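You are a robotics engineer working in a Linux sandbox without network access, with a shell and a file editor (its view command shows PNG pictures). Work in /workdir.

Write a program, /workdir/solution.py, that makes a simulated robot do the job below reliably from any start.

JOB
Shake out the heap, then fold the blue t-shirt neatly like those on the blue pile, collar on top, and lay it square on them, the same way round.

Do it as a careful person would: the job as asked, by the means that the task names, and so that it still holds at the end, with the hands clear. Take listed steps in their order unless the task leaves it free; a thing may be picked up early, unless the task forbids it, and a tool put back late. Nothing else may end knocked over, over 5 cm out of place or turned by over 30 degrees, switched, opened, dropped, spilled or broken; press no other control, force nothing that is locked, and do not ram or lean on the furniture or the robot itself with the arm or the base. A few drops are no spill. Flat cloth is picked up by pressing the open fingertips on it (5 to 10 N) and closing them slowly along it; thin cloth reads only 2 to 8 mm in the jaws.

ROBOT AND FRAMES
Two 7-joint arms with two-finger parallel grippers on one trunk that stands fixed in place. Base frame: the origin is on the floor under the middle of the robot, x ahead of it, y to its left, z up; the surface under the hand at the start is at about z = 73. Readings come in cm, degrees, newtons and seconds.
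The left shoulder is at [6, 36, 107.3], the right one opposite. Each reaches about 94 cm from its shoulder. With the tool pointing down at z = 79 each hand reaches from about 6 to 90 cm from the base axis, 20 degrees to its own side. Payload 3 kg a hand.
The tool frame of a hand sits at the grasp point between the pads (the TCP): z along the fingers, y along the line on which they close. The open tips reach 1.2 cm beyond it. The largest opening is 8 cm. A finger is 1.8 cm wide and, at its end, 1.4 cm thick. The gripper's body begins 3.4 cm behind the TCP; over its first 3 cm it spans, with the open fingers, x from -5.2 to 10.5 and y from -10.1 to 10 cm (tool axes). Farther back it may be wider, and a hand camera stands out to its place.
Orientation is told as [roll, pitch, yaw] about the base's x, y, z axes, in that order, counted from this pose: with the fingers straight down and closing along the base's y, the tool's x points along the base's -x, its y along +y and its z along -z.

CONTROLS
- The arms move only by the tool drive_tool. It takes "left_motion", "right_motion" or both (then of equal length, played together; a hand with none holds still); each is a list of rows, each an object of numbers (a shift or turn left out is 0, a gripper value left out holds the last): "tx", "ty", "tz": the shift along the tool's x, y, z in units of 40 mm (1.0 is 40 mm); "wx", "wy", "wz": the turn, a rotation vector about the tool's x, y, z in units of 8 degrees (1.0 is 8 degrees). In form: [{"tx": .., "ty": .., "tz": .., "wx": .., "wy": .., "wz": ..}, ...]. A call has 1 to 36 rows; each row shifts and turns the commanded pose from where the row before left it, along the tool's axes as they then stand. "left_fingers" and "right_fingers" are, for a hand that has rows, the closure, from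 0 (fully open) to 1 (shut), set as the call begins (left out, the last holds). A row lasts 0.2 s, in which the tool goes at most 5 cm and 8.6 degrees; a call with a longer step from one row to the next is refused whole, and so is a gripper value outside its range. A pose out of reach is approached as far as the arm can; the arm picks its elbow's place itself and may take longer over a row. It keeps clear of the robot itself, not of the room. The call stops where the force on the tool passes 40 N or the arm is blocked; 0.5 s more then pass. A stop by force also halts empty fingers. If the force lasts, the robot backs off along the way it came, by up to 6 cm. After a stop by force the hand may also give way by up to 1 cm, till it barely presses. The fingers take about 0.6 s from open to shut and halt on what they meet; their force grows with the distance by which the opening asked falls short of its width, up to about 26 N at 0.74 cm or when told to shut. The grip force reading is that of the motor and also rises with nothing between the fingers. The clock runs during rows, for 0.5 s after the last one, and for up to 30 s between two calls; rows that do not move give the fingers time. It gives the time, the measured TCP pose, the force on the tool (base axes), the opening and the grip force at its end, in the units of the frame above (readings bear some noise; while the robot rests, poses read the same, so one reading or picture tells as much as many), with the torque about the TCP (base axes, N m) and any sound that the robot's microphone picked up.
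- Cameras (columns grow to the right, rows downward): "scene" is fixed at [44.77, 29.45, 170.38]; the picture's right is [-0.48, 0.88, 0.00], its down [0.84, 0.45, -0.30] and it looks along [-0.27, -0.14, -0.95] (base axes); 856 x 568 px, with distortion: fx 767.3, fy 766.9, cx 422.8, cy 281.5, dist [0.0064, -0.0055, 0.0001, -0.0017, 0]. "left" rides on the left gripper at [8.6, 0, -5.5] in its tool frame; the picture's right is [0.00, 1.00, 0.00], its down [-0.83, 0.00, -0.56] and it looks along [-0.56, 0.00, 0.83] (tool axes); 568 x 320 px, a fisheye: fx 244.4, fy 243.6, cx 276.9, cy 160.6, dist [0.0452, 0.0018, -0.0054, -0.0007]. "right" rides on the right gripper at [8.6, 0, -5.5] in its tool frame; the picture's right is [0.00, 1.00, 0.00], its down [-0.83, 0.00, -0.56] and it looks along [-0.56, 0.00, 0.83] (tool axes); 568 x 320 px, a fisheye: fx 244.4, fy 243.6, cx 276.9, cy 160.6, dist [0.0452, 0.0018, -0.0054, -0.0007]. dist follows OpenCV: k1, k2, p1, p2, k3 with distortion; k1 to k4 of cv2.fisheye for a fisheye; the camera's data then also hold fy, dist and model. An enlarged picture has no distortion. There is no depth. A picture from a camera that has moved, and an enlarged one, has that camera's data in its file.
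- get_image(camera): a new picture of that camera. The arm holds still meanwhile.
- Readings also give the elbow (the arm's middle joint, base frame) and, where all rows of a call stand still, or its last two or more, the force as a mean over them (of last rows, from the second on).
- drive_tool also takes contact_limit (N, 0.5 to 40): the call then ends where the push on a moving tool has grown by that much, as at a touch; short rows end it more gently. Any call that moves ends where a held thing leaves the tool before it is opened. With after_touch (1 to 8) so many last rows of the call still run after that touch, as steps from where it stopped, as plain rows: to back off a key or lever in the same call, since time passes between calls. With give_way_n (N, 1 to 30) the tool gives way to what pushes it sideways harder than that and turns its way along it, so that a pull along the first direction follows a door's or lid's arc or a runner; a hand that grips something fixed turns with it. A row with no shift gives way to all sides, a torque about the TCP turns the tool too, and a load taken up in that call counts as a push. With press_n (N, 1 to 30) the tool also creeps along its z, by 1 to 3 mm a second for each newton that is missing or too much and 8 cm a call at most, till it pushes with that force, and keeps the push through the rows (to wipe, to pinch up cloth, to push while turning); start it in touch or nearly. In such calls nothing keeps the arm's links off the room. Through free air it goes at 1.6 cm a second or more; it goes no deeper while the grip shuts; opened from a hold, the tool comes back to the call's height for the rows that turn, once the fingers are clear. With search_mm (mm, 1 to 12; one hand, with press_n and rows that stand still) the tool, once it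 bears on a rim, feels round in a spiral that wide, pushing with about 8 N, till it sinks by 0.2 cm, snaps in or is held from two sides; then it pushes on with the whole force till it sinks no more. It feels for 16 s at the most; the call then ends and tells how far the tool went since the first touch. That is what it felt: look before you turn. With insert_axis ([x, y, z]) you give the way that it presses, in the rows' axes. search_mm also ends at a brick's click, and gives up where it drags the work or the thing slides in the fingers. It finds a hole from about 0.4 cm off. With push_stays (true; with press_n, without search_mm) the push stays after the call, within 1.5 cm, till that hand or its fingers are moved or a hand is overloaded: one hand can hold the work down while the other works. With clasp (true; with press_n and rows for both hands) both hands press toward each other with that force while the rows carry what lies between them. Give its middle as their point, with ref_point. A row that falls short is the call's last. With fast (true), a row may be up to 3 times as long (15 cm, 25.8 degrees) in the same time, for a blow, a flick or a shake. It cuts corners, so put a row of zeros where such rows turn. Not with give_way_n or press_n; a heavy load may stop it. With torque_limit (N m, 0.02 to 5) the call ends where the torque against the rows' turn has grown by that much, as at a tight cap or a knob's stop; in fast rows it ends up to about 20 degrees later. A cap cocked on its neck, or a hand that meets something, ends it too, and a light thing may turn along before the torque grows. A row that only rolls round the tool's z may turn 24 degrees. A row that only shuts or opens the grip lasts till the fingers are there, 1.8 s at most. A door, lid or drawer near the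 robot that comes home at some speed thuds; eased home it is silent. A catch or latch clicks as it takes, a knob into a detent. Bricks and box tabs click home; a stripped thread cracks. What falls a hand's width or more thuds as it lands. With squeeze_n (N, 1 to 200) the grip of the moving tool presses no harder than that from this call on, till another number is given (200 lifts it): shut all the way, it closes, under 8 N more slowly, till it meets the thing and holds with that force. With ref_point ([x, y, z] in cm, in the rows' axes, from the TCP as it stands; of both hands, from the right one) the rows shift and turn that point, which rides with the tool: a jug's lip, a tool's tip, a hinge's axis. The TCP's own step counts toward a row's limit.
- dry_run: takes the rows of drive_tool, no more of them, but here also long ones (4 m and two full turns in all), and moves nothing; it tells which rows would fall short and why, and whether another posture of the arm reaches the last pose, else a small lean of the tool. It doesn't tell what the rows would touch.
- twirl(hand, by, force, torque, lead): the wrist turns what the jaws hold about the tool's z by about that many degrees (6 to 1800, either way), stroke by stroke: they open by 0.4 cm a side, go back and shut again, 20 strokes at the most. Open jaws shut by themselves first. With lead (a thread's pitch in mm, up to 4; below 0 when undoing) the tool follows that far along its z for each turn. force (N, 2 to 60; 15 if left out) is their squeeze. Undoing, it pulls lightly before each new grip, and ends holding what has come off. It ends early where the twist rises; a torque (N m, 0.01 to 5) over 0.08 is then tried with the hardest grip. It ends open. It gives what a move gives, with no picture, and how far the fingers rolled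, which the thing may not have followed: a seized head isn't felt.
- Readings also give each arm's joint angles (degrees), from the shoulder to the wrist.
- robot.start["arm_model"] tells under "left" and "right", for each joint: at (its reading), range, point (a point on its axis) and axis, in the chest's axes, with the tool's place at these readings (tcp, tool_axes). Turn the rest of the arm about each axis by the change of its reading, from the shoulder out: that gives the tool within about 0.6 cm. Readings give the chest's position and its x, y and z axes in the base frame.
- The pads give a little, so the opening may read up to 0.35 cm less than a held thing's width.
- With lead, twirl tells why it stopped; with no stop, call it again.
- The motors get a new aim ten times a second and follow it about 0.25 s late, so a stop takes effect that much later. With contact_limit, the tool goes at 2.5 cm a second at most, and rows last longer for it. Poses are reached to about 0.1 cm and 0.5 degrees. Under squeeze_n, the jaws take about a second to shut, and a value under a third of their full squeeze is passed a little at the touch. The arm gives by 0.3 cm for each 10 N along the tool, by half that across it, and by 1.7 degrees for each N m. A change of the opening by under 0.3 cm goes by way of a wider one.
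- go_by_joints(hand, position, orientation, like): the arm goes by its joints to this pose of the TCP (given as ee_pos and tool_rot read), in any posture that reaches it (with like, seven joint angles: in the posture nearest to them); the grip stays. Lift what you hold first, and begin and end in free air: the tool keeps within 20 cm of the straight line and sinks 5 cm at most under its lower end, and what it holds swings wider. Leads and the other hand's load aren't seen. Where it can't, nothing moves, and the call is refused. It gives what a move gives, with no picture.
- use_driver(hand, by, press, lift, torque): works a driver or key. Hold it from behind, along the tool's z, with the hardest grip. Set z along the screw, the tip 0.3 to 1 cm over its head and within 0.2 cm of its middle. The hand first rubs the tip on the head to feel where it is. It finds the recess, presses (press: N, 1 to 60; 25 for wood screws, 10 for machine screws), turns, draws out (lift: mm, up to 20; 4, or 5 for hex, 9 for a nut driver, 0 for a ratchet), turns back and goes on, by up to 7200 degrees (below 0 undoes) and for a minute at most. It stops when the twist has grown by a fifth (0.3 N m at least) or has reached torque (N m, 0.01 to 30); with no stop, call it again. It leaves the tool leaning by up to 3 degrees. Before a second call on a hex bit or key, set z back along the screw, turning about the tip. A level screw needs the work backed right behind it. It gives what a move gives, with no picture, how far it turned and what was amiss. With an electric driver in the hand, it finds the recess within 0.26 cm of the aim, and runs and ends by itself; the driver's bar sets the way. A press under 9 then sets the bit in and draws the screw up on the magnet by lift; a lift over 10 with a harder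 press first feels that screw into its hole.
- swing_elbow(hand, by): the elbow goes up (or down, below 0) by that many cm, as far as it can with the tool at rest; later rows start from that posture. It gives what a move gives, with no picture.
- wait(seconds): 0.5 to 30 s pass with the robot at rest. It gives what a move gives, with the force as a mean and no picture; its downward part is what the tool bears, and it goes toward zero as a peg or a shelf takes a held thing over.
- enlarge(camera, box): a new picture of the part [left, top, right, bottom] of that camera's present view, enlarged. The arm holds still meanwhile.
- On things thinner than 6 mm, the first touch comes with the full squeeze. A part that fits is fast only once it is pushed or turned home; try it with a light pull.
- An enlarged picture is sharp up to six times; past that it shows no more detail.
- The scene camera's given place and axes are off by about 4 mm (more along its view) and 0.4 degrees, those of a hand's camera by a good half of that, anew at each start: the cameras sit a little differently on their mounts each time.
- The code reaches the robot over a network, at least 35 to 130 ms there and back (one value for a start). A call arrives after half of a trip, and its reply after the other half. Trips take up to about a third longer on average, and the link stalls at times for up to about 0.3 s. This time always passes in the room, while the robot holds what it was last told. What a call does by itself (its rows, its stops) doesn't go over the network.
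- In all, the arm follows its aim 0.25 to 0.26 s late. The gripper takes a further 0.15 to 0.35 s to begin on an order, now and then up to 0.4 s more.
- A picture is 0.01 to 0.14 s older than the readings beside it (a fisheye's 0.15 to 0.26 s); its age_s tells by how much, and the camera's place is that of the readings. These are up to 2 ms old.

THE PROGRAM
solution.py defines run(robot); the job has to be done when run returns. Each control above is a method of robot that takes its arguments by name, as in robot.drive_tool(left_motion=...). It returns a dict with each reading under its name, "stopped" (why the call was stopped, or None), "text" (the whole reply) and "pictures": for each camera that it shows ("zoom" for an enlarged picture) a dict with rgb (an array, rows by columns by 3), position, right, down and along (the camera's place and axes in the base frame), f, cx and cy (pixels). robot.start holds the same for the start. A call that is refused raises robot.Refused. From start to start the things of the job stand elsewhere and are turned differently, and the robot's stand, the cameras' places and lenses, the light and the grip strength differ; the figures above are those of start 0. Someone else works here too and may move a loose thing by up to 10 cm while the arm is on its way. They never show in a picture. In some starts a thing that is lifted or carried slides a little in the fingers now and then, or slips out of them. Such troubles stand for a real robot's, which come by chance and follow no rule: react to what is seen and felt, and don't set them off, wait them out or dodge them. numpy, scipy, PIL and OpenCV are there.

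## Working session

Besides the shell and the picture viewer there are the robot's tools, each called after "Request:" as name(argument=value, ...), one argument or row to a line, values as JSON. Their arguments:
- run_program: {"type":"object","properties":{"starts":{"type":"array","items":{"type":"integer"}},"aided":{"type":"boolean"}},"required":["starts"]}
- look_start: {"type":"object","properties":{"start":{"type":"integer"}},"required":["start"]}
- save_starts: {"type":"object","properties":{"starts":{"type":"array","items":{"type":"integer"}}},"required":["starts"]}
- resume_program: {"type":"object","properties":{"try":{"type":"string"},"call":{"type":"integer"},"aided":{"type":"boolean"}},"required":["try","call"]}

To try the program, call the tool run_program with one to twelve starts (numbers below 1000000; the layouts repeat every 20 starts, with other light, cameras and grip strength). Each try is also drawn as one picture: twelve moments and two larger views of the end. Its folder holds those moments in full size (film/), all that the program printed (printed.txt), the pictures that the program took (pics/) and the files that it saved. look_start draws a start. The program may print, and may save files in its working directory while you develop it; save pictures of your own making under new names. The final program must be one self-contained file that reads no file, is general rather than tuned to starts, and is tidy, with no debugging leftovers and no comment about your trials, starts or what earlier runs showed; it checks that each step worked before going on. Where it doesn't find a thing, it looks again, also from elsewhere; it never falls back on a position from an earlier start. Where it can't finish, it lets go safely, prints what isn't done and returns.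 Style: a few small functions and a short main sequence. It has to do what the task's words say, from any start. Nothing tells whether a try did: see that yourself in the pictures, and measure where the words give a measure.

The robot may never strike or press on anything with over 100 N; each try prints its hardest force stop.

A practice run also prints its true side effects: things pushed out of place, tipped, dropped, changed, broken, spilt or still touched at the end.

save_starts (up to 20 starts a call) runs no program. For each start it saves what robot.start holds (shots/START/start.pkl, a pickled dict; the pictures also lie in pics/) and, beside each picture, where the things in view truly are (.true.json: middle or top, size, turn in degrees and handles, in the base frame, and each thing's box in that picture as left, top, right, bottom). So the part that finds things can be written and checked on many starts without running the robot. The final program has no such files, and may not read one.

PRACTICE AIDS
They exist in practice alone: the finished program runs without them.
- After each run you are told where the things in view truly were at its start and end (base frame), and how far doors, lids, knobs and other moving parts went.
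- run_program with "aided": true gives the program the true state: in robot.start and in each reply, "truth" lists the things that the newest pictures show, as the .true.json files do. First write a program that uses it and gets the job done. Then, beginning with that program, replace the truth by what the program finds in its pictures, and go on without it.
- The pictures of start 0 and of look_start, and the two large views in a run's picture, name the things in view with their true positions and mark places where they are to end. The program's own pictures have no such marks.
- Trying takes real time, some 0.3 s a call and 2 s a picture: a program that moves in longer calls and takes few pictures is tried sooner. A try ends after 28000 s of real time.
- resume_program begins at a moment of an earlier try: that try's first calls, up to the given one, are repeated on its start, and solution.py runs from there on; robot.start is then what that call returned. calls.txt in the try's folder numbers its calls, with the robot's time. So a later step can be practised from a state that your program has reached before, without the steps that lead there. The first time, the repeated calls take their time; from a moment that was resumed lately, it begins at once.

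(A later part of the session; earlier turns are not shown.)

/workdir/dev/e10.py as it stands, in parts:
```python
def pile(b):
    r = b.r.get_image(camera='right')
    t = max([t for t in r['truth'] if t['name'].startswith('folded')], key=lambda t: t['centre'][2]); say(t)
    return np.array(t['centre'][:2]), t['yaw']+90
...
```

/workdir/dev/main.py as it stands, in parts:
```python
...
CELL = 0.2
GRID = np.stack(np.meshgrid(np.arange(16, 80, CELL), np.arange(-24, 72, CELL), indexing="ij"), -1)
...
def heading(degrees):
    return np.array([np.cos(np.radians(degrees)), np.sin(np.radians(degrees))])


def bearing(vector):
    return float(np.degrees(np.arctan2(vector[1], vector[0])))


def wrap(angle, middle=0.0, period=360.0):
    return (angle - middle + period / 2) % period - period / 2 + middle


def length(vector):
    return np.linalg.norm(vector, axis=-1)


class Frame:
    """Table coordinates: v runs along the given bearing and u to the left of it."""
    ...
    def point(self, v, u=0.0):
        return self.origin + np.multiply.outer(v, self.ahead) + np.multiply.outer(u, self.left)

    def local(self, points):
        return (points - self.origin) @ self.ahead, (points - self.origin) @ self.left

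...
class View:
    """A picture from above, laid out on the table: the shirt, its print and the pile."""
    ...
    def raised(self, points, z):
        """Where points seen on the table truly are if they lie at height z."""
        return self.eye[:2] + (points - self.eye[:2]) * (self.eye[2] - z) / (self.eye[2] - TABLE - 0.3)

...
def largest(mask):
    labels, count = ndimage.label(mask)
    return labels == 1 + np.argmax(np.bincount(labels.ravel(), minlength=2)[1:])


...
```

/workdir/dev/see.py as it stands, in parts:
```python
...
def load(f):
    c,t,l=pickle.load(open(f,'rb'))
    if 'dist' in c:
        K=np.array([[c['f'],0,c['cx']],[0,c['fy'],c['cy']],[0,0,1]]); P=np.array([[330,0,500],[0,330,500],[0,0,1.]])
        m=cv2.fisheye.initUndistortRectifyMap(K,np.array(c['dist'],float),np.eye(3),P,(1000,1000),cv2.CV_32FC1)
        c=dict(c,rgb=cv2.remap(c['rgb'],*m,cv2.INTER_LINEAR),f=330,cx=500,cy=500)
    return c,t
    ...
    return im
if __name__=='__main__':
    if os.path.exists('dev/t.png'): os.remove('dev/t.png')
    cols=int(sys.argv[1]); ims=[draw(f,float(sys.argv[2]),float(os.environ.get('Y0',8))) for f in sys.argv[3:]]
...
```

Request:
run_program(
  starts=[112,113,114,115,116,117,118,119,120,121,122,123],
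)

```text
start 112: the program ran to its end; ended at 217 s after 104 calls; force stops 0; side effects: none; picture: runs/033_start112/film.png
truly, at the start (base frame, cm): blue t-shirt middle [35.4, 28.7, 76.3], its own corners (two of the hem, then the upper outer ends) [[27.4, 27.8, 73.1], [34.5, 28.9, 73.1], [40.2, 18.8, 73.1], [29.8, 35.9, 73.1]], the middle of its top edge [43.9, 26.3, 73.5], 19% lying open; folded blue t-shirt middle [50.6, 1.2, 76.1], turned -88.0 degrees; folded blue t-shirt middle [51.6, 1.7, 74.0], turned -90.0 degrees; brass hasp pin middle [48.1, 67.0, 73.9], turned -90.0 degrees
truly, at the end (base frame, cm): blue t-shirt middle [50.4, 1.6, 78.5], its own corners (two of the hem, then the upper outer ends) [[59.9, 9.5, 78.8], [61.0, -1.9, 78.8], [54.7, 4.1, 77.7], [53.1, -1.2, 78.4]], the middle of its top edge [60.5, 2.3, 78.1], 27% lying open; folded blue t-shirt middle [50.6, 1.2, 76.1], turned -88.0 degrees; folded blue t-shirt middle [51.6, 1.7, 74.0], turned -90.0 degrees
truly, parts that move: cedar case lid turns from 0 (shut) to 100 (open) degrees: 100 at the start, 100 to 100 on the way, 100 at the end

start 113: the program ran to its end; ended at 222 s after 104 calls; force stops 0; side effects: none; picture: runs/033_start113/film.png
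truly, at the start (base frame, cm): blue t-shirt middle [35.4, 28.7, 76.3], its own corners (two of the hem, then the upper outer ends) [[27.4, 27.8, 73.1], [34.5, 28.9, 73.1], [40.2, 18.8, 73.1], [29.8, 35.9, 73.1]], the middle of its top edge [43.9, 26.3, 73.5], 19% lying open; folded blue t-shirt middle [47.9, 1.9, 76.1], turned -97.0 degrees; brass hasp pin middle [48.1, 67.0, 73.9], turned -90.0 degrees; folded blue t-shirt middle [48.8, 1.5, 74.0], turned -100.0 degrees; cedar flag case middle [46.0, 81.8, 75.5], turned -90.0 degrees; blue star banner middle [82.9, 24.8, 75.1], its own corners [[81.7, 33.5, 73.1], [74.0, 24.7, 73.9], [91.1, 19.5, 73.1], [81.6, 32.8, 74.2]], 25% lying open
truly, at the end (base frame, cm): blue t-shirt middle [47.8, 2.2, 78.5], its own corners (two of the hem, then the upper outer ends) [[58.4, 8.4, 77.9], [56.3, -3.9, 79.4], [52.6, 3.6, 77.7], [51.4, -1.7, 78.7]], the middle of its top edge [58.8, 1.9, 77.9], 29% lying open; folded blue t-shirt middle [47.9, 1.9, 76.1], turned -97.0 degrees; folded blue t-shirt middle [48.8, 1.5, 74.0], turned -100.0 degrees
truly, parts that move: cedar case lid turns from 0 (shut) to 100 (open) degrees: 100 at the start, 100 to 100 on the way, 100 at the end

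start 114: the program ran to its end; ended at 310 s after 138 calls; force stops 0; side effects: none; picture: runs/033_start114/film.png
truly, at the start (base frame, cm): blue t-shirt middle [35.0, 28.1, 76.5], its own corners (two of the hem, then the upper outer ends) [[35.7, 32.2, 73.1], [37.6, 27.1, 73.2], [35.7, 17.0, 73.2], [29.2, 31.9, 73.1]], the middle of its top edge [35.2, 26.0, 79.5], 18% lying open; folded blue t-shirt middle [51.4, 0.5, 76.1], turned -87.0 degrees; folded blue t-shirt middle [52.5, 1.1, 74.0], turned -90.0 degrees; brass hasp pin middle [48.1, 67.0, 73.9], turned -90.0 degrees
truly, at the end (base frame, cm): blue t-shirt middle [51.6, 0.9, 78.7], its own corners (two of the hem, then the upper outer ends) [[61.6, 4.0, 78.3], [62.5, -2.0, 78.2], [56.4, 4.7, 78.4], [56.5, -3.2, 79.7]], the middle of its top edge [61.6, 1.6, 78.6], 25% lying open; folded blue t-shirt middle [51.4, 0.5, 76.1], turned -87.0 degrees; folded blue t-shirt middle [52.5, 1.1, 74.0], turned -90.0 degrees
truly, parts that move: cedar case lid turns from 0 (shut) to 100 (open) degrees: 100 at the start, 100 to 100 on the way, 100 at the end

start 115: the program ran to its end; ended at 264 s after 121 calls; force stops 0; side effects: none; picture: runs/033_start115/film.png
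truly, at the start (base frame, cm): blue t-shirt middle [35.0, 26.0, 76.5], its own corners (two of the hem, then the upper outer ends) [[34.3, 21.8, 73.1], [32.3, 26.9, 73.2], [34.3, 37.0, 73.2], [40.7, 22.2, 73.1]], the middle of its top edge [34.7, 28.0, 79.5], 18% lying open; folded blue t-shirt middle [40.8, -0.3, 76.1], turned -97.0 degrees; folded blue t-shirt middle [41.8, -0.7, 74.0], turned -100.0 degrees; brass hasp pin middle [48.1, 67.0, 73.9], turned -90.0 degrees
truly, at the end (base frame, cm): blue t-shirt middle [40.3, 0.0, 78.5], its own corners (two of the hem, then the upper outer ends) [[52.2, 3.2, 77.8], [47.3, -6.6, 79.1], [42.7, 0.4, 77.6], [44.5, -4.3, 79.0]], the middle of its top edge [50.0, -2.1, 78.2], 26% lying open; folded blue t-shirt middle [40.8, -0.3, 76.1], turned -97.0 degrees; folded blue t-shirt middle [41.8, -0.7, 74.0], turned -100.0 degrees
truly, parts that move: cedar case lid turns from 0 (shut) to 100 (open) degrees: 100 at the start, 100 to 100 on the way, 100 at the end

start 116: the program ran to its end; ended at 219 s after 110 calls; force stops 0; side effects: none; picture: runs/033_start116/film.png
truly, at the start (base frame, cm): blue t-shirt middle [35.0, 28.0, 76.5], its own corners (two of the hem, then the upper outer ends) [[35.7, 32.2, 73.1], [37.7, 27.1, 73.2], [35.7, 17.0, 73.2], [29.3, 31.8, 73.1]], the middle of its top edge [35.2, 26.0, 79.5], 18% lying open; folded blue t-shirt middle [42.3, -3.3, 76.1], turned -94.0 degrees; folded blue t-shirt middle [43.3, -3.4, 74.0], turned -97.0 degrees; brass hasp pin middle [48.1, 67.0, 73.9], turned -90.0 degrees; cedar flag case middle [46.0, 81.8, 75.5], turned -90.0 degrees
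truly, at the end (base frame, cm): blue t-shirt middle [41.8, -3.1, 78.7], its own corners (two of the hem, then the upper outer ends) [[53.9, 3.2, 76.4], [49.1, -6.6, 79.6], [46.5, -5.4, 79.7], [44.5, -3.6, 79.0]], the middle of its top edge [51.8, -3.3, 77.7], 27% lying open; folded blue t-shirt middle [42.2, -3.3, 76.1], turned -94.0 degrees; folded blue t-shirt middle [43.2, -3.4, 74.0], turned -97.0 degrees
truly, parts that move: cedar case lid turns from 0 (shut) to 100 (open) degrees: 100 at the start, 100 to 100 on the way, 100 at the end

start 117: the program ran to its end; ended at 348 s after 162 calls; force stops 0; side effects: none; picture: runs/033_start117/film.png
truly, at the start (base frame, cm): blue t-shirt middle [35.0, 26.0, 76.5], its own corners (two of the hem, then the upper outer ends) [[34.3, 21.8, 73.1], [32.3, 26.9, 73.2], [34.3, 37.0, 73.2], [40.7, 22.2, 73.1]], the middle of its top edge [34.8, 28.0, 79.5], 18% lying open; folded blue t-shirt middle [46.1, 3.4, 76.1], turned -64.0 degrees; folded blue t-shirt middle [46.8, 3.9, 74.0], turned -66.0 degrees; brass hasp pin middle [48.1, 67.0, 73.9], turned -90.0 degrees; cedar flag case middle [46.0, 81.8, 75.5], turned -90.0 degrees
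truly, at the end (base frame, cm): blue t-shirt middle [46.5, 4.1, 78.6], its own corners (two of the hem, then the upper outer ends) [[53.8, 14.2, 77.6], [57.0, 3.1, 78.4], [50.4, 7.3, 77.6], [51.5, 1.7, 78.7]], the middle of its top edge [55.8, 8.7, 77.9], 27% lying open; folded blue t-shirt middle [46.1, 3.4, 76.1], turned -64.0 degrees; folded blue t-shirt middle [46.8, 3.9, 74.0], turned -66.0 degrees
truly, parts that move: cedar case lid turns from 0 (shut) to 100 (open) degrees: 100 at the start, 100 to 100 on the way, 100 at the end

start 118: the program ran to its end; ended at 556 s after 247 calls; force stops 0; side effects: none; picture: runs/033_start118/film.png
truly, at the start (base frame, cm): blue t-shirt middle [35.0, 26.0, 76.5], its own corners (two of the hem, then the upper outer ends) [[34.3, 21.8, 73.1], [32.3, 26.9, 73.2], [34.3, 37.0, 73.2], [40.7, 22.2, 73.1]], the middle of its top edge [34.8, 28.0, 79.5], 18% lying open; folded blue t-shirt middle [44.4, 3.5, 76.1], turned -69.0 degrees; brass hasp pin middle [48.1, 67.0, 73.9], turned -90.0 degrees; folded blue t-shirt middle [45.2, 4.4, 74.0], turned -71.0 degrees; cedar flag case middle [46.0, 81.8, 75.5], turned -90.0 degrees
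truly, at the end (base frame, cm): blue t-shirt middle [44.4, 4.1, 78.3], its own corners (two of the hem, then the upper outer ends) [[52.3, 15.4, 78.0], [57.2, -0.1, 78.8], [47.6, 6.0, 77.7], [49.3, 2.8, 78.3]], the middle of its top edge [52.2, 8.7, 78.2], 30% lying open; folded blue t-shirt middle [44.4, 3.5, 76.1], turned -69.0 degrees; folded blue t-shirt middle [45.2, 4.4, 74.0], turned -71.0 degrees
truly, parts that move: cedar case lid turns from 0 (shut) to 100 (open) degrees: 100 at the start, 100 to 100 on the way, 100 at the end
setback: the shirt does not lie square on the pile

start 119: the program ran to its end; ended at 217 s after 104 calls; force stops 0; side effects: none; picture: runs/033_start119/film.png
truly, at the start (base frame, cm): blue t-shirt middle [35.0, 28.0, 76.5], its own corners (two of the hem, then the upper outer ends) [[35.7, 32.2, 73.1], [37.7, 27.1, 73.2], [35.7, 17.0, 73.2], [29.3, 31.8, 73.1]], the middle of its top edge [35.2, 26.0, 79.5], 18% lying open; folded blue t-shirt middle [51.2, -1.5, 76.1], turned -110.0 degrees; folded blue t-shirt middle [52.1, -1.3, 74.0], turned -112.0 degrees; brass hasp pin middle [48.1, 67.0, 73.9], turned -90.0 degrees
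truly, at the end (base frame, cm): blue t-shirt middle [51.7, -1.4, 78.7], its own corners (two of the hem, then the upper outer ends) [[64.1, -0.4, 78.1], [59.5, -8.8, 78.1], [53.9, -4.1, 79.5], [52.7, -3.5, 79.1]], the middle of its top edge [62.0, -2.9, 78.2], 27% lying open; folded blue t-shirt middle [51.2, -1.5, 76.1], turned -110.0 degrees; folded blue t-shirt middle [52.1, -1.3, 74.0], turned -112.0 degrees
truly, parts that move: cedar case lid turns from 0 (shut) to 100 (open) degrees: 100 at the start, 100 to 100 on the way, 100 at the end

start 120: the program ran to its end; ended at 1062 s after 498 calls; force stops 0; side effects: none; picture: runs/033_start120/film.png
truly, at the start (base frame, cm): blue t-shirt middle [35.0, 26.0, 76.5], its own corners (two of the hem, then the upper outer ends) [[34.3, 21.8, 73.1], [32.3, 26.9, 73.2], [34.3, 37.0, 73.2], [40.7, 22.2, 73.1]], the middle of its top edge [34.7, 28.0, 79.5], 18% lying open; brass hasp pin middle [48.1, 67.0, 73.9], turned -90.0 degrees; folded blue t-shirt middle [45.0, -0.3, 76.1], turned -70.0 degrees; folded blue t-shirt middle [45.8, 0.6, 74.0], turned -73.0 degrees; cedar flag case middle [46.0, 81.8, 75.5], turned -90.0 degrees
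truly, at the end (base frame, cm): blue t-shirt middle [45.0, 0.3, 78.4], its own corners (two of the hem, then the upper outer ends) [[52.8, 10.2, 77.0], [53.8, -1.6, 79.8], [49.4, 0.3, 80.1], [49.5, 0.7, 77.7]], the middle of its top edge [54.9, 4.0, 77.5], 29% lying open; folded blue t-shirt middle [45.0, -0.3, 76.1], turned -70.0 degrees; folded blue t-shirt middle [45.8, 0.6, 74.0], turned -73.0 degrees
truly, parts that move: cedar case lid turns from 0 (shut) to 100 (open) degrees: 100 at the start, 100 to 100 on the way, 100 at the end
setback: the shirt does not lie square on the pile
setback: the sides do not lie straight
setback: a move was cut short

start 121: the program ran to its end; ended at 321 s after 148 calls; force stops 0; side effects: none; picture: runs/033_start121/film.png
truly, at the start (base frame, cm): blue t-shirt middle [35.0, 28.1, 76.5], its own corners (two of the hem, then the upper outer ends) [[35.7, 32.2, 73.1], [37.6, 27.1, 73.2], [35.7, 17.0, 73.2], [29.2, 31.8, 73.1]], the middle of its top edge [35.2, 26.0, 79.5], 18% lying open; folded blue t-shirt middle [47.2, 5.3, 76.1], turned -93.0 degrees; folded blue t-shirt middle [48.2, 5.3, 74.0], turned -96.0 degrees; brass hasp pin middle [48.1, 67.0, 73.9], turned -90.0 degrees
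truly, at the end (base frame, cm): blue t-shirt middle [45.1, 5.7, 78.4], its own corners (two of the hem, then the upper outer ends) [[57.0, 11.0, 77.9], [56.7, -0.8, 78.0], [50.4, 6.2, 78.7], [49.5, 4.2, 77.9]], the middle of its top edge [54.3, 5.3, 77.8], 30% lying open; folded blue t-shirt middle [47.2, 5.3, 76.1], turned -93.0 degrees; folded blue t-shirt middle [48.2, 5.3, 74.0], turned -96.0 degrees
truly, parts that move: cedar case lid turns from 0 (shut) to 100 (open) degrees: 100 at the start, 100 to 100 on the way, 100 at the end

start 122: the program ran to its end; ended at 467 s after 216 calls; force stops 0; side effects: none; picture: runs/033_start122/film.png
truly, at the start (base frame, cm): blue t-shirt middle [35.0, 28.0, 76.5], its own corners (two of the hem, then the upper outer ends) [[35.7, 32.2, 73.1], [37.7, 27.1, 73.2], [35.7, 17.0, 73.2], [29.3, 31.8, 73.1]], the middle of its top edge [35.2, 26.0, 79.5], 18% lying open; folded blue t-shirt middle [48.4, 3.7, 76.1], turned -99.0 degrees; folded blue t-shirt middle [49.4, 3.4, 74.0], turned -102.0 degrees; brass hasp pin middle [48.1, 67.0, 73.9], turned -90.0 degrees; blue star banner middle [82.9, 24.8, 75.1], its own corners [[81.7, 33.5, 73.1], [74.0, 24.7, 73.9], [91.1, 19.5, 73.1], [81.6, 32.8, 74.2]], 25% lying open; cedar flag case middle [46.0, 81.8, 75.5], turned -90.0 degrees
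truly, at the end (base frame, cm): blue t-shirt middle [48.8, 4.0, 78.5], its own corners (two of the hem, then the upper outer ends) [[60.3, 7.8, 77.7], [58.5, -2.3, 77.9], [51.1, 3.9, 78.1], [52.1, 1.3, 78.4]], the middle of its top edge [59.3, 2.2, 78.1], 27% lying open; folded blue t-shirt middle [48.4, 3.7, 76.1], turned -99.0 degrees; folded blue t-shirt middle [49.4, 3.4, 74.0], turned -102.0 degrees
truly, parts that move: cedar case lid turns from 0 (shut) to 100 (open) degrees: 100 at the start, 100 to 100 on the way, 100 at the end
setback: the shirt does not come to lie flat

start 123: the program ran to its end; ended at 260 s after 121 calls; force stops 0; side effects: none; picture: runs/033_start123/film.png
truly, at the start (base frame, cm): blue t-shirt middle [35.0, 26.0, 76.5], its own corners (two of the hem, then the upper outer ends) [[34.3, 21.8, 73.1], [32.3, 26.9, 73.2], [34.3, 37.0, 73.2], [40.7, 22.2, 73.1]], the middle of its top edge [34.8, 28.0, 79.5], 18% lying open; folded blue t-shirt middle [46.9, -1.6, 76.1], turned -88.0 degrees; folded blue t-shirt middle [47.9, -1.2, 74.0], turned -91.0 degrees; brass hasp pin middle [48.1, 67.0, 73.9], turned -90.0 degrees; cedar flag case middle [46.0, 81.8, 75.5], turned -90.0 degrees
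truly, at the end (base frame, cm): blue t-shirt middle [46.7, -0.7, 78.8], its own corners (two of the hem, then the upper outer ends) [[55.0, 1.9, 79.0], [53.8, -6.7, 80.0], [49.4, -1.0, 78.3], [51.1, 0.7, 78.8]], the middle of its top edge [56.6, -2.0, 78.2], 27% lying open; folded blue t-shirt middle [46.9, -1.6, 76.1], turned -88.0 degrees; folded blue t-shirt middle [47.9, -1.2, 74.0], turned -91.0 degrees
truly, parts that move: cedar case lid turns from 0 (shut) to 100 (open) degrees: 100 at the start, 100 to 100 on the way, 100 at the end
```

```bash
cd /workdir; cmp solution.py dev/main.py && echo same; cmp solution.py runs/033_start112/solution.py && echo same-as-run; ls runs/033_start112 runs/033_start112/pics runs/033_start112/film; cat $(ls runs/033_start112/pics/*zoom*.json | tail -1); echo; for d in runs/033_*; do echo $d $(cat $d/printed.txt | tr '\n' ';'); done; head -c 1500 runs/033_start120/calls.txt
```

```text
same
same-as-run
runs/033_start112:
calls.txt
film
film.png
pics
printed.txt
solution.py

runs/033_start112/film:
00_0s.png
01_18s.png
02_30s.png
03_51s.png
04_65s.png
05_84s.png
06_101s.png
07_120s.png
08_138s.png
09_164s.png
10_184s.png
11_217s.png

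runs/033_start112/pics:
000_left.json
000_left.png
000_right.json
000_right.png
000_scene.json
000_scene.png
005_zoom.json
005_zoom.png
021_zoom.json
021_zoom.png
042_zoom.json
042_zoom.png
061_zoom.json
061_zoom.png
084_zoom.json
084_zoom.png
100_zoom.json
100_zoom.png
116_zoom.json
116_zoom.png
131_zoom.json
131_zoom.png
{"position": [47.77, 1.88, 132.99], "right": [-0.0037, 1.0, -0.0008], "down": [0.9844, 0.0038, 0.1759], "along": [0.1759, -0.0001, -0.9844], "f": 375.1, "cx": 324.8, "cy": 333.1, "age_s": 0.241}
runs/033_start112
runs/033_start113
runs/033_start114
runs/033_start115
runs/033_start116
runs/033_start117
runs/033_start118 setback: the shirt does not lie square on the pile;
runs/033_start119
runs/033_start120 setback: the shirt does not lie square on the pile;setback: the sides do not lie straight;setback: a move was cut short;
runs/033_start121
runs/033_start122 setback: the shirt does not come to lie flat;
runs/033_start123
1 3.3 s go_by_joints
2 5.9 s go_by_joints
3 6.7 s drive_tool
4 6.8 s enlarge
5 7.0 s dry_run
6 10.3 s drive_tool
7 11.5 s drive_tool
8 12.8 s drive_tool
9 16.0 s drive_tool
10 18.2 s drive_tool
11 23.4 s drive_tool
12 24.6 s drive_tool
13 26.1 s drive_tool
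14 28.6 s go_by_joints
15 30.0 s drive_tool
16 30.1 s enlarge
17 30.2 s dry_run
18 34.0 s drive_tool
19 35.2 s drive_tool
20 36.8 s drive_tool
21 40.0 s drive_tool
22 42.0 s drive_tool
23 42.9 s drive_tool
24 45.1 s drive_tool
25 47.0 s drive_tool
26 51.9 s drive_tool
27 57.5 s drive_tool
28 58.4 s drive_tool
29 59.9 s drive_tool
30 62.1 s go_by_joints
31 65.4 s go_by_joints
32 67.0 s drive_tool
33 67.1 s enlarge
34 67.3 s dry_run
35 71.0 s drive_tool
36 72.2 s drive_tool
37 73.7 s drive_tool
38 76.6 s drive_tool
39 78.3 s drive_tool
40 79.1 s drive_tool
41 81.5 s drive_tool
42 84.0 s drive_tool
43 89.0 s drive_tool
44 90.2 s drive_tool
45 91.0 s drive_tool
46 93.2 s drive_tool
47 95.2 s go_by_joints
48 99.3 s go_by_joints
49 101.7 s drive_tool
50 101.8 s enlarge
51 102.0 s dry_run
52 102.1 s dry_run
53 105.7 s drive_tool
54 106.9 s drive_tool
55 108.1 s drive_tool
56 111.1 s drive_tool
57 113.5 s drive_tool
58 114.3 s drive_tool
59 116.5 s drive_tool
60 118.3 s drive_tool
61 123.1 s drive_tool
62 124.3 s drive_tool
63 125.3 s drive_tool
64 126.7 s drive_tool
65 130.3 s go_by_joints
66 133.5 s go_by_joints
67 135.2 s drive_tool
68 135.2 s enlarge
69 135.4 s dry_run
70 139.2 s drive_tool
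71 140.5 s drive_tool
72 142.2 s driv
```

```bash
cd /workdir; cat > dev/m8.py <<'E'
# final stacks of an unaided batch against the true pile
import sys,glob,json; sys.path.insert(0,'dev')
from main import *
def pic(f):
    c=json.load(open(f[:-4]+'.json')); c['rgb']=cv2.imread(f)[:,:,::-1].copy(); return c
T={112:((50.6,1.2),-88,(50.4,1.6),(60.5,2.3,78.1)),113:((47.9,1.9),-97,(47.8,2.2),(58.8,1.9,77.9)),114:((51.4,.5),-87,(51.6,.9),(61.6,1.6,78.6)),
115:((40.8,-.3),-97,(40.3,0),(50,-2.1,78.2)),116:((42.2,-3.3),-94,(41.8,-3.1),(51.8,-3.3,77.7)),117:((46.1,3.4),-64,(46.5,4.1),(55.8,8.7,77.9)),
118:((44.4,3.5),-69,(44.4,4.1),(52.2,8.7,78.2)),119:((51.2,-1.5),-110,(51.7,-1.4),(62,-2.9,78.2)),120:((45,-.3),-70,(45,.3),(54.9,4,77.5)),
121:((47.2,5.3),-93,(45.1,5.7),(54.3,5.3,77.8)),122:((48.4,3.7),-99,(48.8,4),(59.3,2.2,78.1)),123:((46.9,-1.6),-88,(46.7,-.7),(56.6,-2,78.2))}
if __name__=='__main__':
  ims=[]
  for n,(pc,yaw,sc,neck) in T.items():
    fs=sorted(glob.glob(f'runs/033_start{n}/pics/*_zoom.png')); c=pic(fs[-1])
    P=Frame(np.array(pc)-11.2*heading(yaw+90),yaw+90); v=View(c,P)
    most=max(View(pic(f),P).area for f in fs[:-1])
    a,u=P.local(v.raised(GRID[largest(v.cloth)],78.5))
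    print(n,'widest open %.0f%%'%(most/15.4),'centre off %.1f'%length(np.array(sc)-pc),'collar dir %.0f'%wrap(bearing(np.array(neck[:2])-sc)-P.angle),'print %.1f'%(v.pile.angle-P.angle),'v',np.round(np.percentile(a,[.2,99.8]),1),'u',np.round(np.percentile(u,[.2,99.8]),1))
    G=P.point(*np.meshgrid(np.arange(28,-6,-.08),np.arange(17,-17,-.08),indexing='ij'))
    r=(np.dstack([G,np.full(G.shape[:2],78.5)])-c['position'])@np.array([c['right'],c['down'],c['along']]).T
    px=(c['f']*r[...,:2]/r[...,2:]+[c['cx'],c['cy']]).astype(np.float32); im=cv2.remap(c['rgb'],px[...,0],px[...,1],cv2.INTER_CUBIC)
    cv2.rectangle(im,(int((17-9.45)/.08),int((28-22.65)/.08)),(int((17+9.45)/.08),int((28+.25)/.08)),(255,255,0),1)
    cv2.putText(im,str(n),(2,16),0,.6,(255,255,0),1); ims.append(im)
  cv2.imwrite('dev/t.png',np.vstack([np.hstack(ims[i:i+4]) for i in range(0,len(ims),4)])[:,:,::-1])
E
python dev/m8.py
```

```text
112 widest open 93% centre off 0.4 collar dir 2 print 2.6 v [ 0.2 22. ] u [-8.6 10.3]
113 widest open 89% centre off 0.3 collar dir 5 print 2.9 v [ 0.2 22.6] u [-10.   10.7]
114 widest open 93% centre off 0.4 collar dir 1 print 1.1 v [ 0.4 22.4] u [-8.8  9.9]
115 widest open 88% centre off 0.6 collar dir -5 print -5.0 v [ 0.2 22. ] u [-9.5  9.7]
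116 widest open 91% centre off 0.4 collar dir 3 print -1.1 v [ 0.7 22.1] u [-10.5  10. ]
117 widest open 89% centre off 0.8 collar dir 0 print 2.3 v [ 1.  23.1] u [-8.8 10.4]
118 widest open 90% centre off 0.6 collar dir 10 print 3.4 v [ 1.  22.9] u [-9.4 11.7]
119 widest open 90% centre off 0.5 collar dir 12 print 4.0 v [ 0.7 23.1] u [-9.1 10.7]
120 widest open 95% centre off 0.6 collar dir 0 print 0.9 v [ 0.5 22.5] u [-10.1  11.5]
121 widest open 86% centre off 2.1 collar dir 1 print -2.3 v [-1.  21.3] u [-10.8  10.3]
122 widest open 87% centre off 0.5 collar dir -1 print 1.3 v [ 0.5 23.2] u [-8.8  9.6]
123 widest open 92% centre off 0.9 collar dir -9 print -2.6 v [ 1.  22.5] u [-9.6 10.4]
```

View /workdir/dev/t.png

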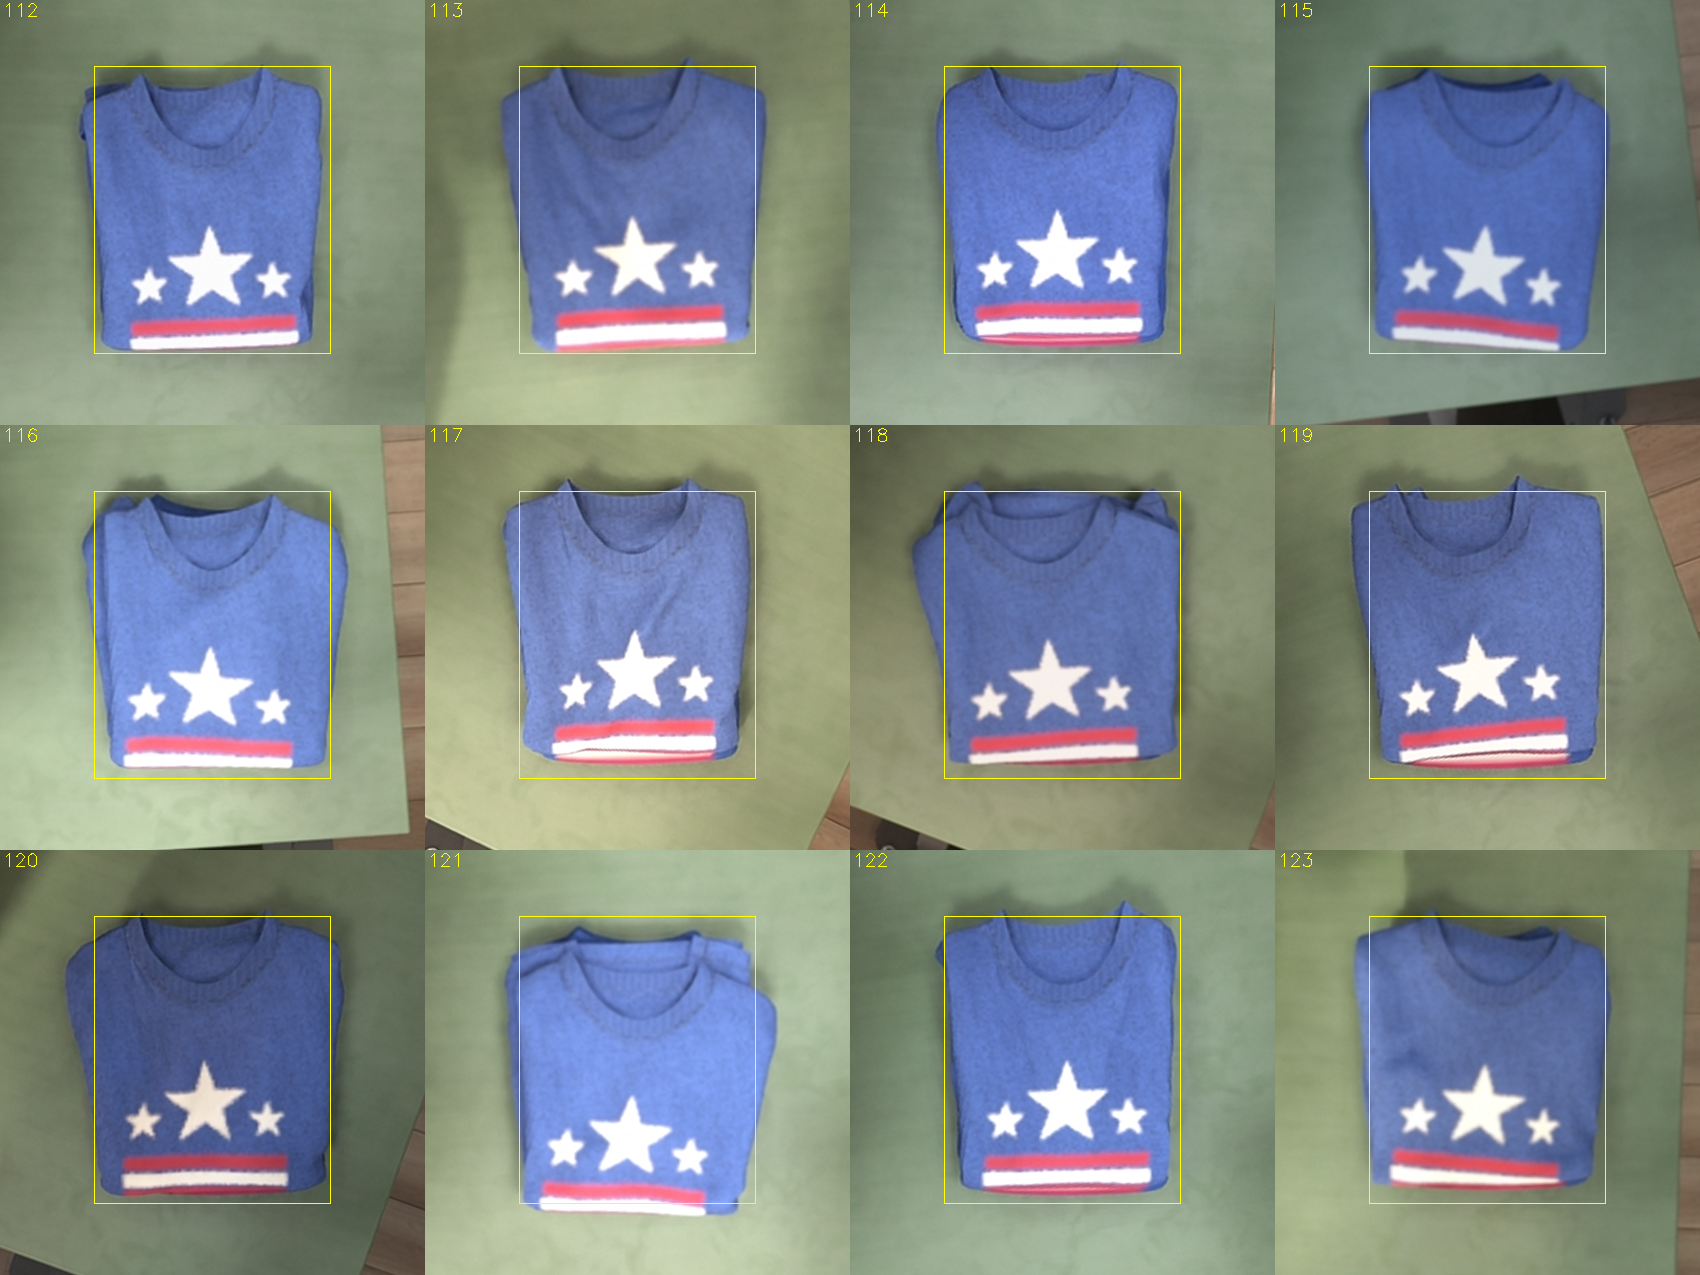

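```bash
cd /workdir; cat > /tmp/c.py <<'E'
import sys,glob; sys.path.insert(0,'dev')
from m8 import *
ims=[]
for n in (118,120,122):
    pc,yaw,_,_=T[n]; P=Frame(np.array(pc)-11.2*heading(yaw+90),yaw+90)
    for k,f in enumerate(sorted(glob.glob(f'runs/033_start{n}/pics/*_zoom.png'),key=lambda f:int(f.split('/')[-1].split('_')[0]))):
        v=View(pic(f),P); im=np.ascontiguousarray(cv2.resize(v.colours[::-1,::-1][15:305,10:450],None,fx=.45,fy=.45,interpolation=cv2.INTER_AREA))
        cv2.putText(im,f'{n}/{k+1} A{v.area:.0f}',(2,11),0,.38,(255,255,0),1); ims.append(im)
while len(ims)%10: ims.append(np.zeros_like(ims[0]))
cv2.imwrite('dev/t.png',np.vstack([np.hstack(ims[i:i+10]) for i in range(0,len(ims),10)])[:,:,::-1])
E
python /tmp/c.py; awk '{ if ($4=="enlarge"){k++; print "pic",k,"call",$1,$2"s", "drives since last:",n; n=0} else if ($4=="drive_tool") n++ }' runs/033_start120/calls.txt | tail -26; grep -v 'drive_tool$\|dry_run$\|enlarge$\|go_by_joints$' runs/033_start120/calls.txt | head
```

```text
pic 10 call 143 294.0s drives since last: 9
pic 11 call 164 341.4s drives since last: 17
pic 12 call 167 343.7s drives since last: 1
pic 13 call 171 347.4s drives since last: 2
pic 14 call 185 376.7s drives since last: 11
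pic 15 call 197 401.6s drives since last: 9
pic 16 call 214 438.0s drives since last: 13
pic 17 call 231 469.5s drives since last: 13
pic 18 call 248 511.1s drives since last: 13
pic 19 call 265 550.8s drives since last: 13
pic 20 call 282 588.2s drives since last: 13
pic 21 call 295 615.2s drives since last: 9
pic 22 call 298 617.7s drives since last: 2
pic 23 call 315 651.0s drives since last: 13
pic 24 call 332 685.0s drives since last: 13
pic 25 call 349 721.3s drives since last: 13
pic 26 call 366 760.5s drives since last: 13
pic 27 call 383 803.2s drives since last: 13
pic 28 call 392 818.5s drives since last: 5
pic 29 call 410 857.5s drives since last: 13
pic 30 call 427 895.7s drives since last: 13
pic 31 call 442 932.8s drives since last: 11
pic 32 call 459 975.5s drives since last: 13
pic 33 call 472 1000.2s drives since last: 9
pic 34 call 485 1028.3s drives since last: 9
pic 35 call 498 1061.8s drives since last: 9
```

View /workdir/dev/t.png

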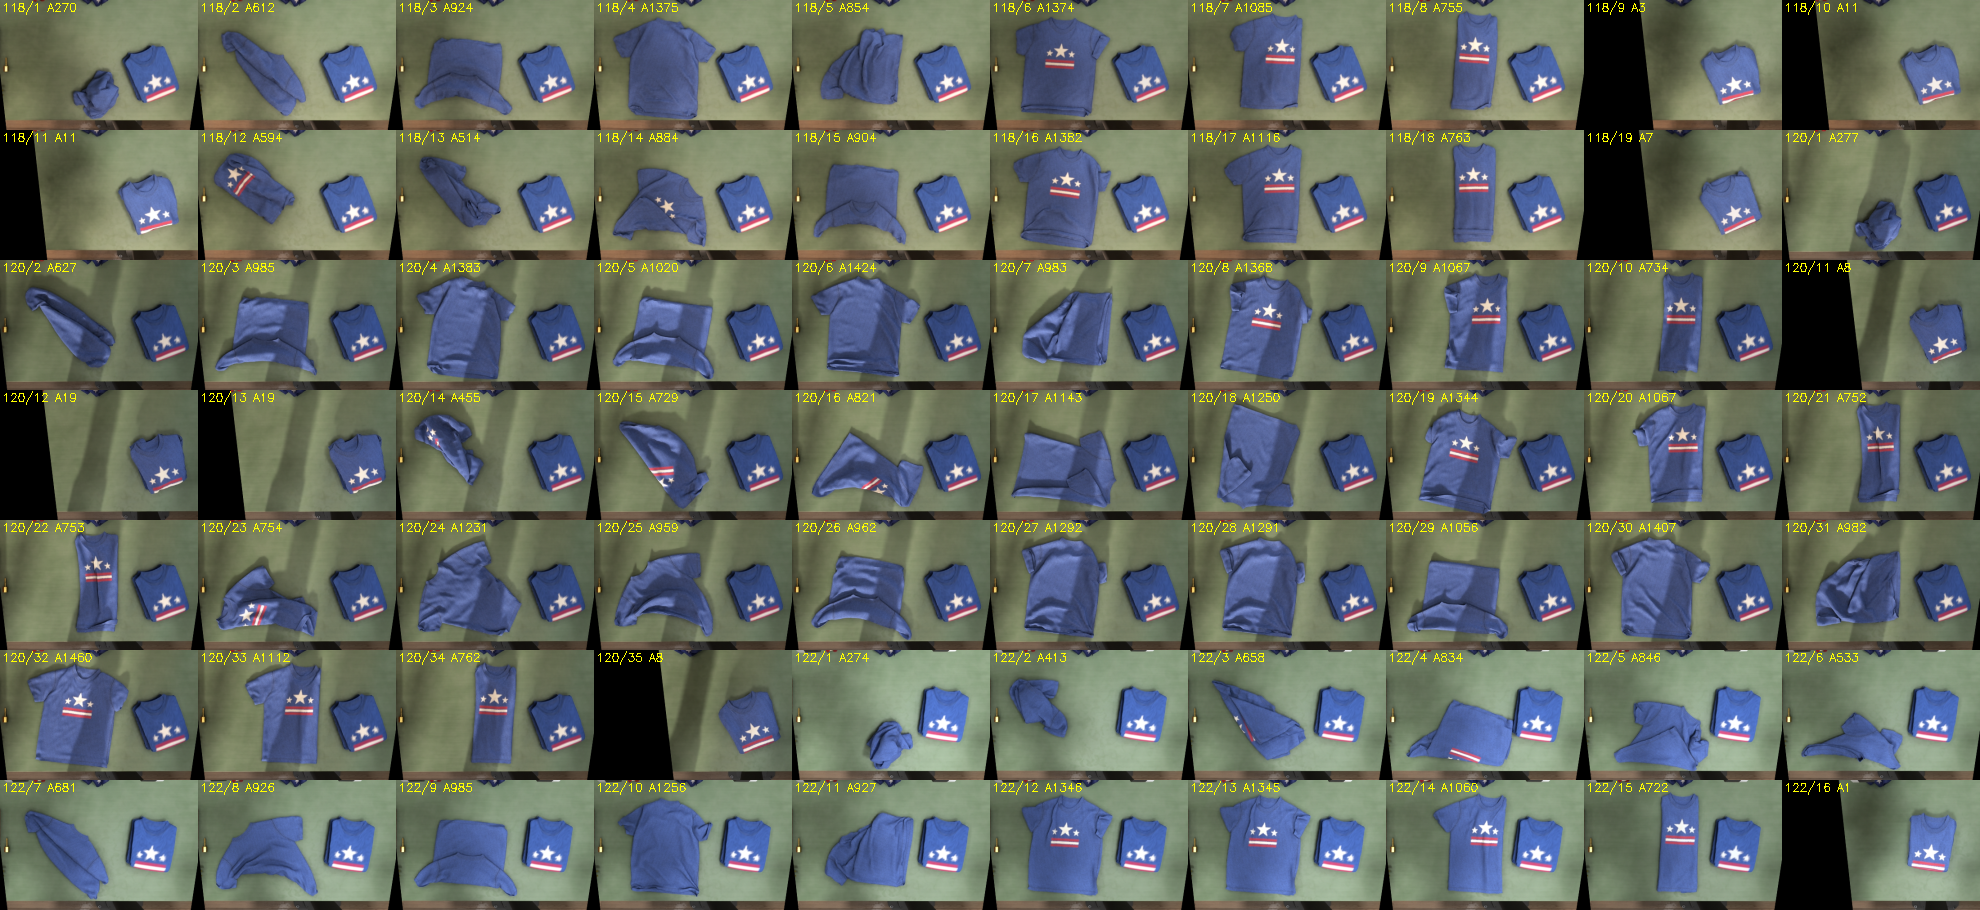

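```bash
cd /workdir; cat > /tmp/d.py <<'E'
import sys,glob; sys.path.insert(0,'dev')
from m8 import *
import main
orig=View.find_prints
def spy(white):
    labels,count=ndimage.label(white)
    for k in range(1,count+1):
        b=GRID[labels==k]
        if len(b)*CELL**2>1.5: print('    blob',np.round(b.mean(0),1),round(len(b)*CELL**2,1),np.round(np.sqrt(12*np.linalg.eigvalsh(np.cov(b.T))),1))
    return orig(white)
View.find_prints=staticmethod(spy)
ims=[]
for n,k in ((118,9),(118,10),(120,11),(120,12)):
    pc,yaw,_,_=T[n]; P=Frame(np.array(pc)-11.2*heading(yaw+90),yaw+90)
    f=sorted(glob.glob(f'runs/033_start{n}/pics/*_zoom.png'),key=lambda f:int(f.split('/')[-1].split('_')[0]))[k-1]; c=pic(f)
    print(n,k); v=View(c,P); print('  prints',len(v.prints))
    G=P.point(*np.meshgrid(np.arange(28,-6,-.08),np.arange(17,-17,-.08),indexing='ij'))
    r=(np.dstack([G,np.full(G.shape[:2],78.5)])-c['position'])@np.array([c['right'],c['down'],c['along']]).T
    px=(c['f']*r[...,:2]/r[...,2:]+[c['cx'],c['cy']]).astype(np.float32); im=cv2.remap(c['rgb'],px[...,0],px[...,1],cv2.INTER_CUBIC)
    cv2.rectangle(im,(int((17-9.45)/.08),int((28-22.65)/.08)),(int((17+9.45)/.08),int((28+.25)/.08)),(255,255,0),1)
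    cv2.putText(im,f'{n}/{k}',(2,16),0,.6,(255,255,0),1); ims.append(im)
cv2.imwrite('dev/t.png',np.hstack(ims)[:,:,::-1])
E
python /tmp/d.py
```

```text
118 9
    blob [32.3  5. ] 8.4 [1.1 7.9]
    blob [36.5  7.8] 4.2 [2.1 2.2]
    blob [39.2  3. ] 19.4 [4.8 5. ]
    blob [39.4 -2.8] 4.7 [2.2 2.4]
  prints 0
118 10
    blob [32.1  4.6] 6.8 [1.2 6.1]
    blob [36.5  6.7] 4.0 [2.  2.1]
    blob [39.2  1.8] 19.5 [4.8 5. ]
    blob [39.4 -4. ] 4.6 [2.2 2.3]
  prints 0
120 11
    blob [31.7  1.6] 2.3 [1.  2.3]
    blob [34.6 -5.2] 11.8 [ 1.2 10. ]
    blob [36.3  3.3] 4.1 [2.  2.2]
    blob [39.4 -0.9] 21.6 [5.1 5.3]
    blob [40.5 -6.6] 4.7 [2.2 2.3]
  prints 0
120 12
    blob [31.7  0.4] 2.4 [1.2 2.1]
    blob [34.8 -6.8] 10.6 [1.1 9.2]
    blob [36.3  2. ] 4.1 [2.1 2.2]
    blob [39.4 -2.5] 21.0 [4.9 5.3]
    blob [40.5 -8.1] 4.6 [2.1 2.4]
  prints 0
```

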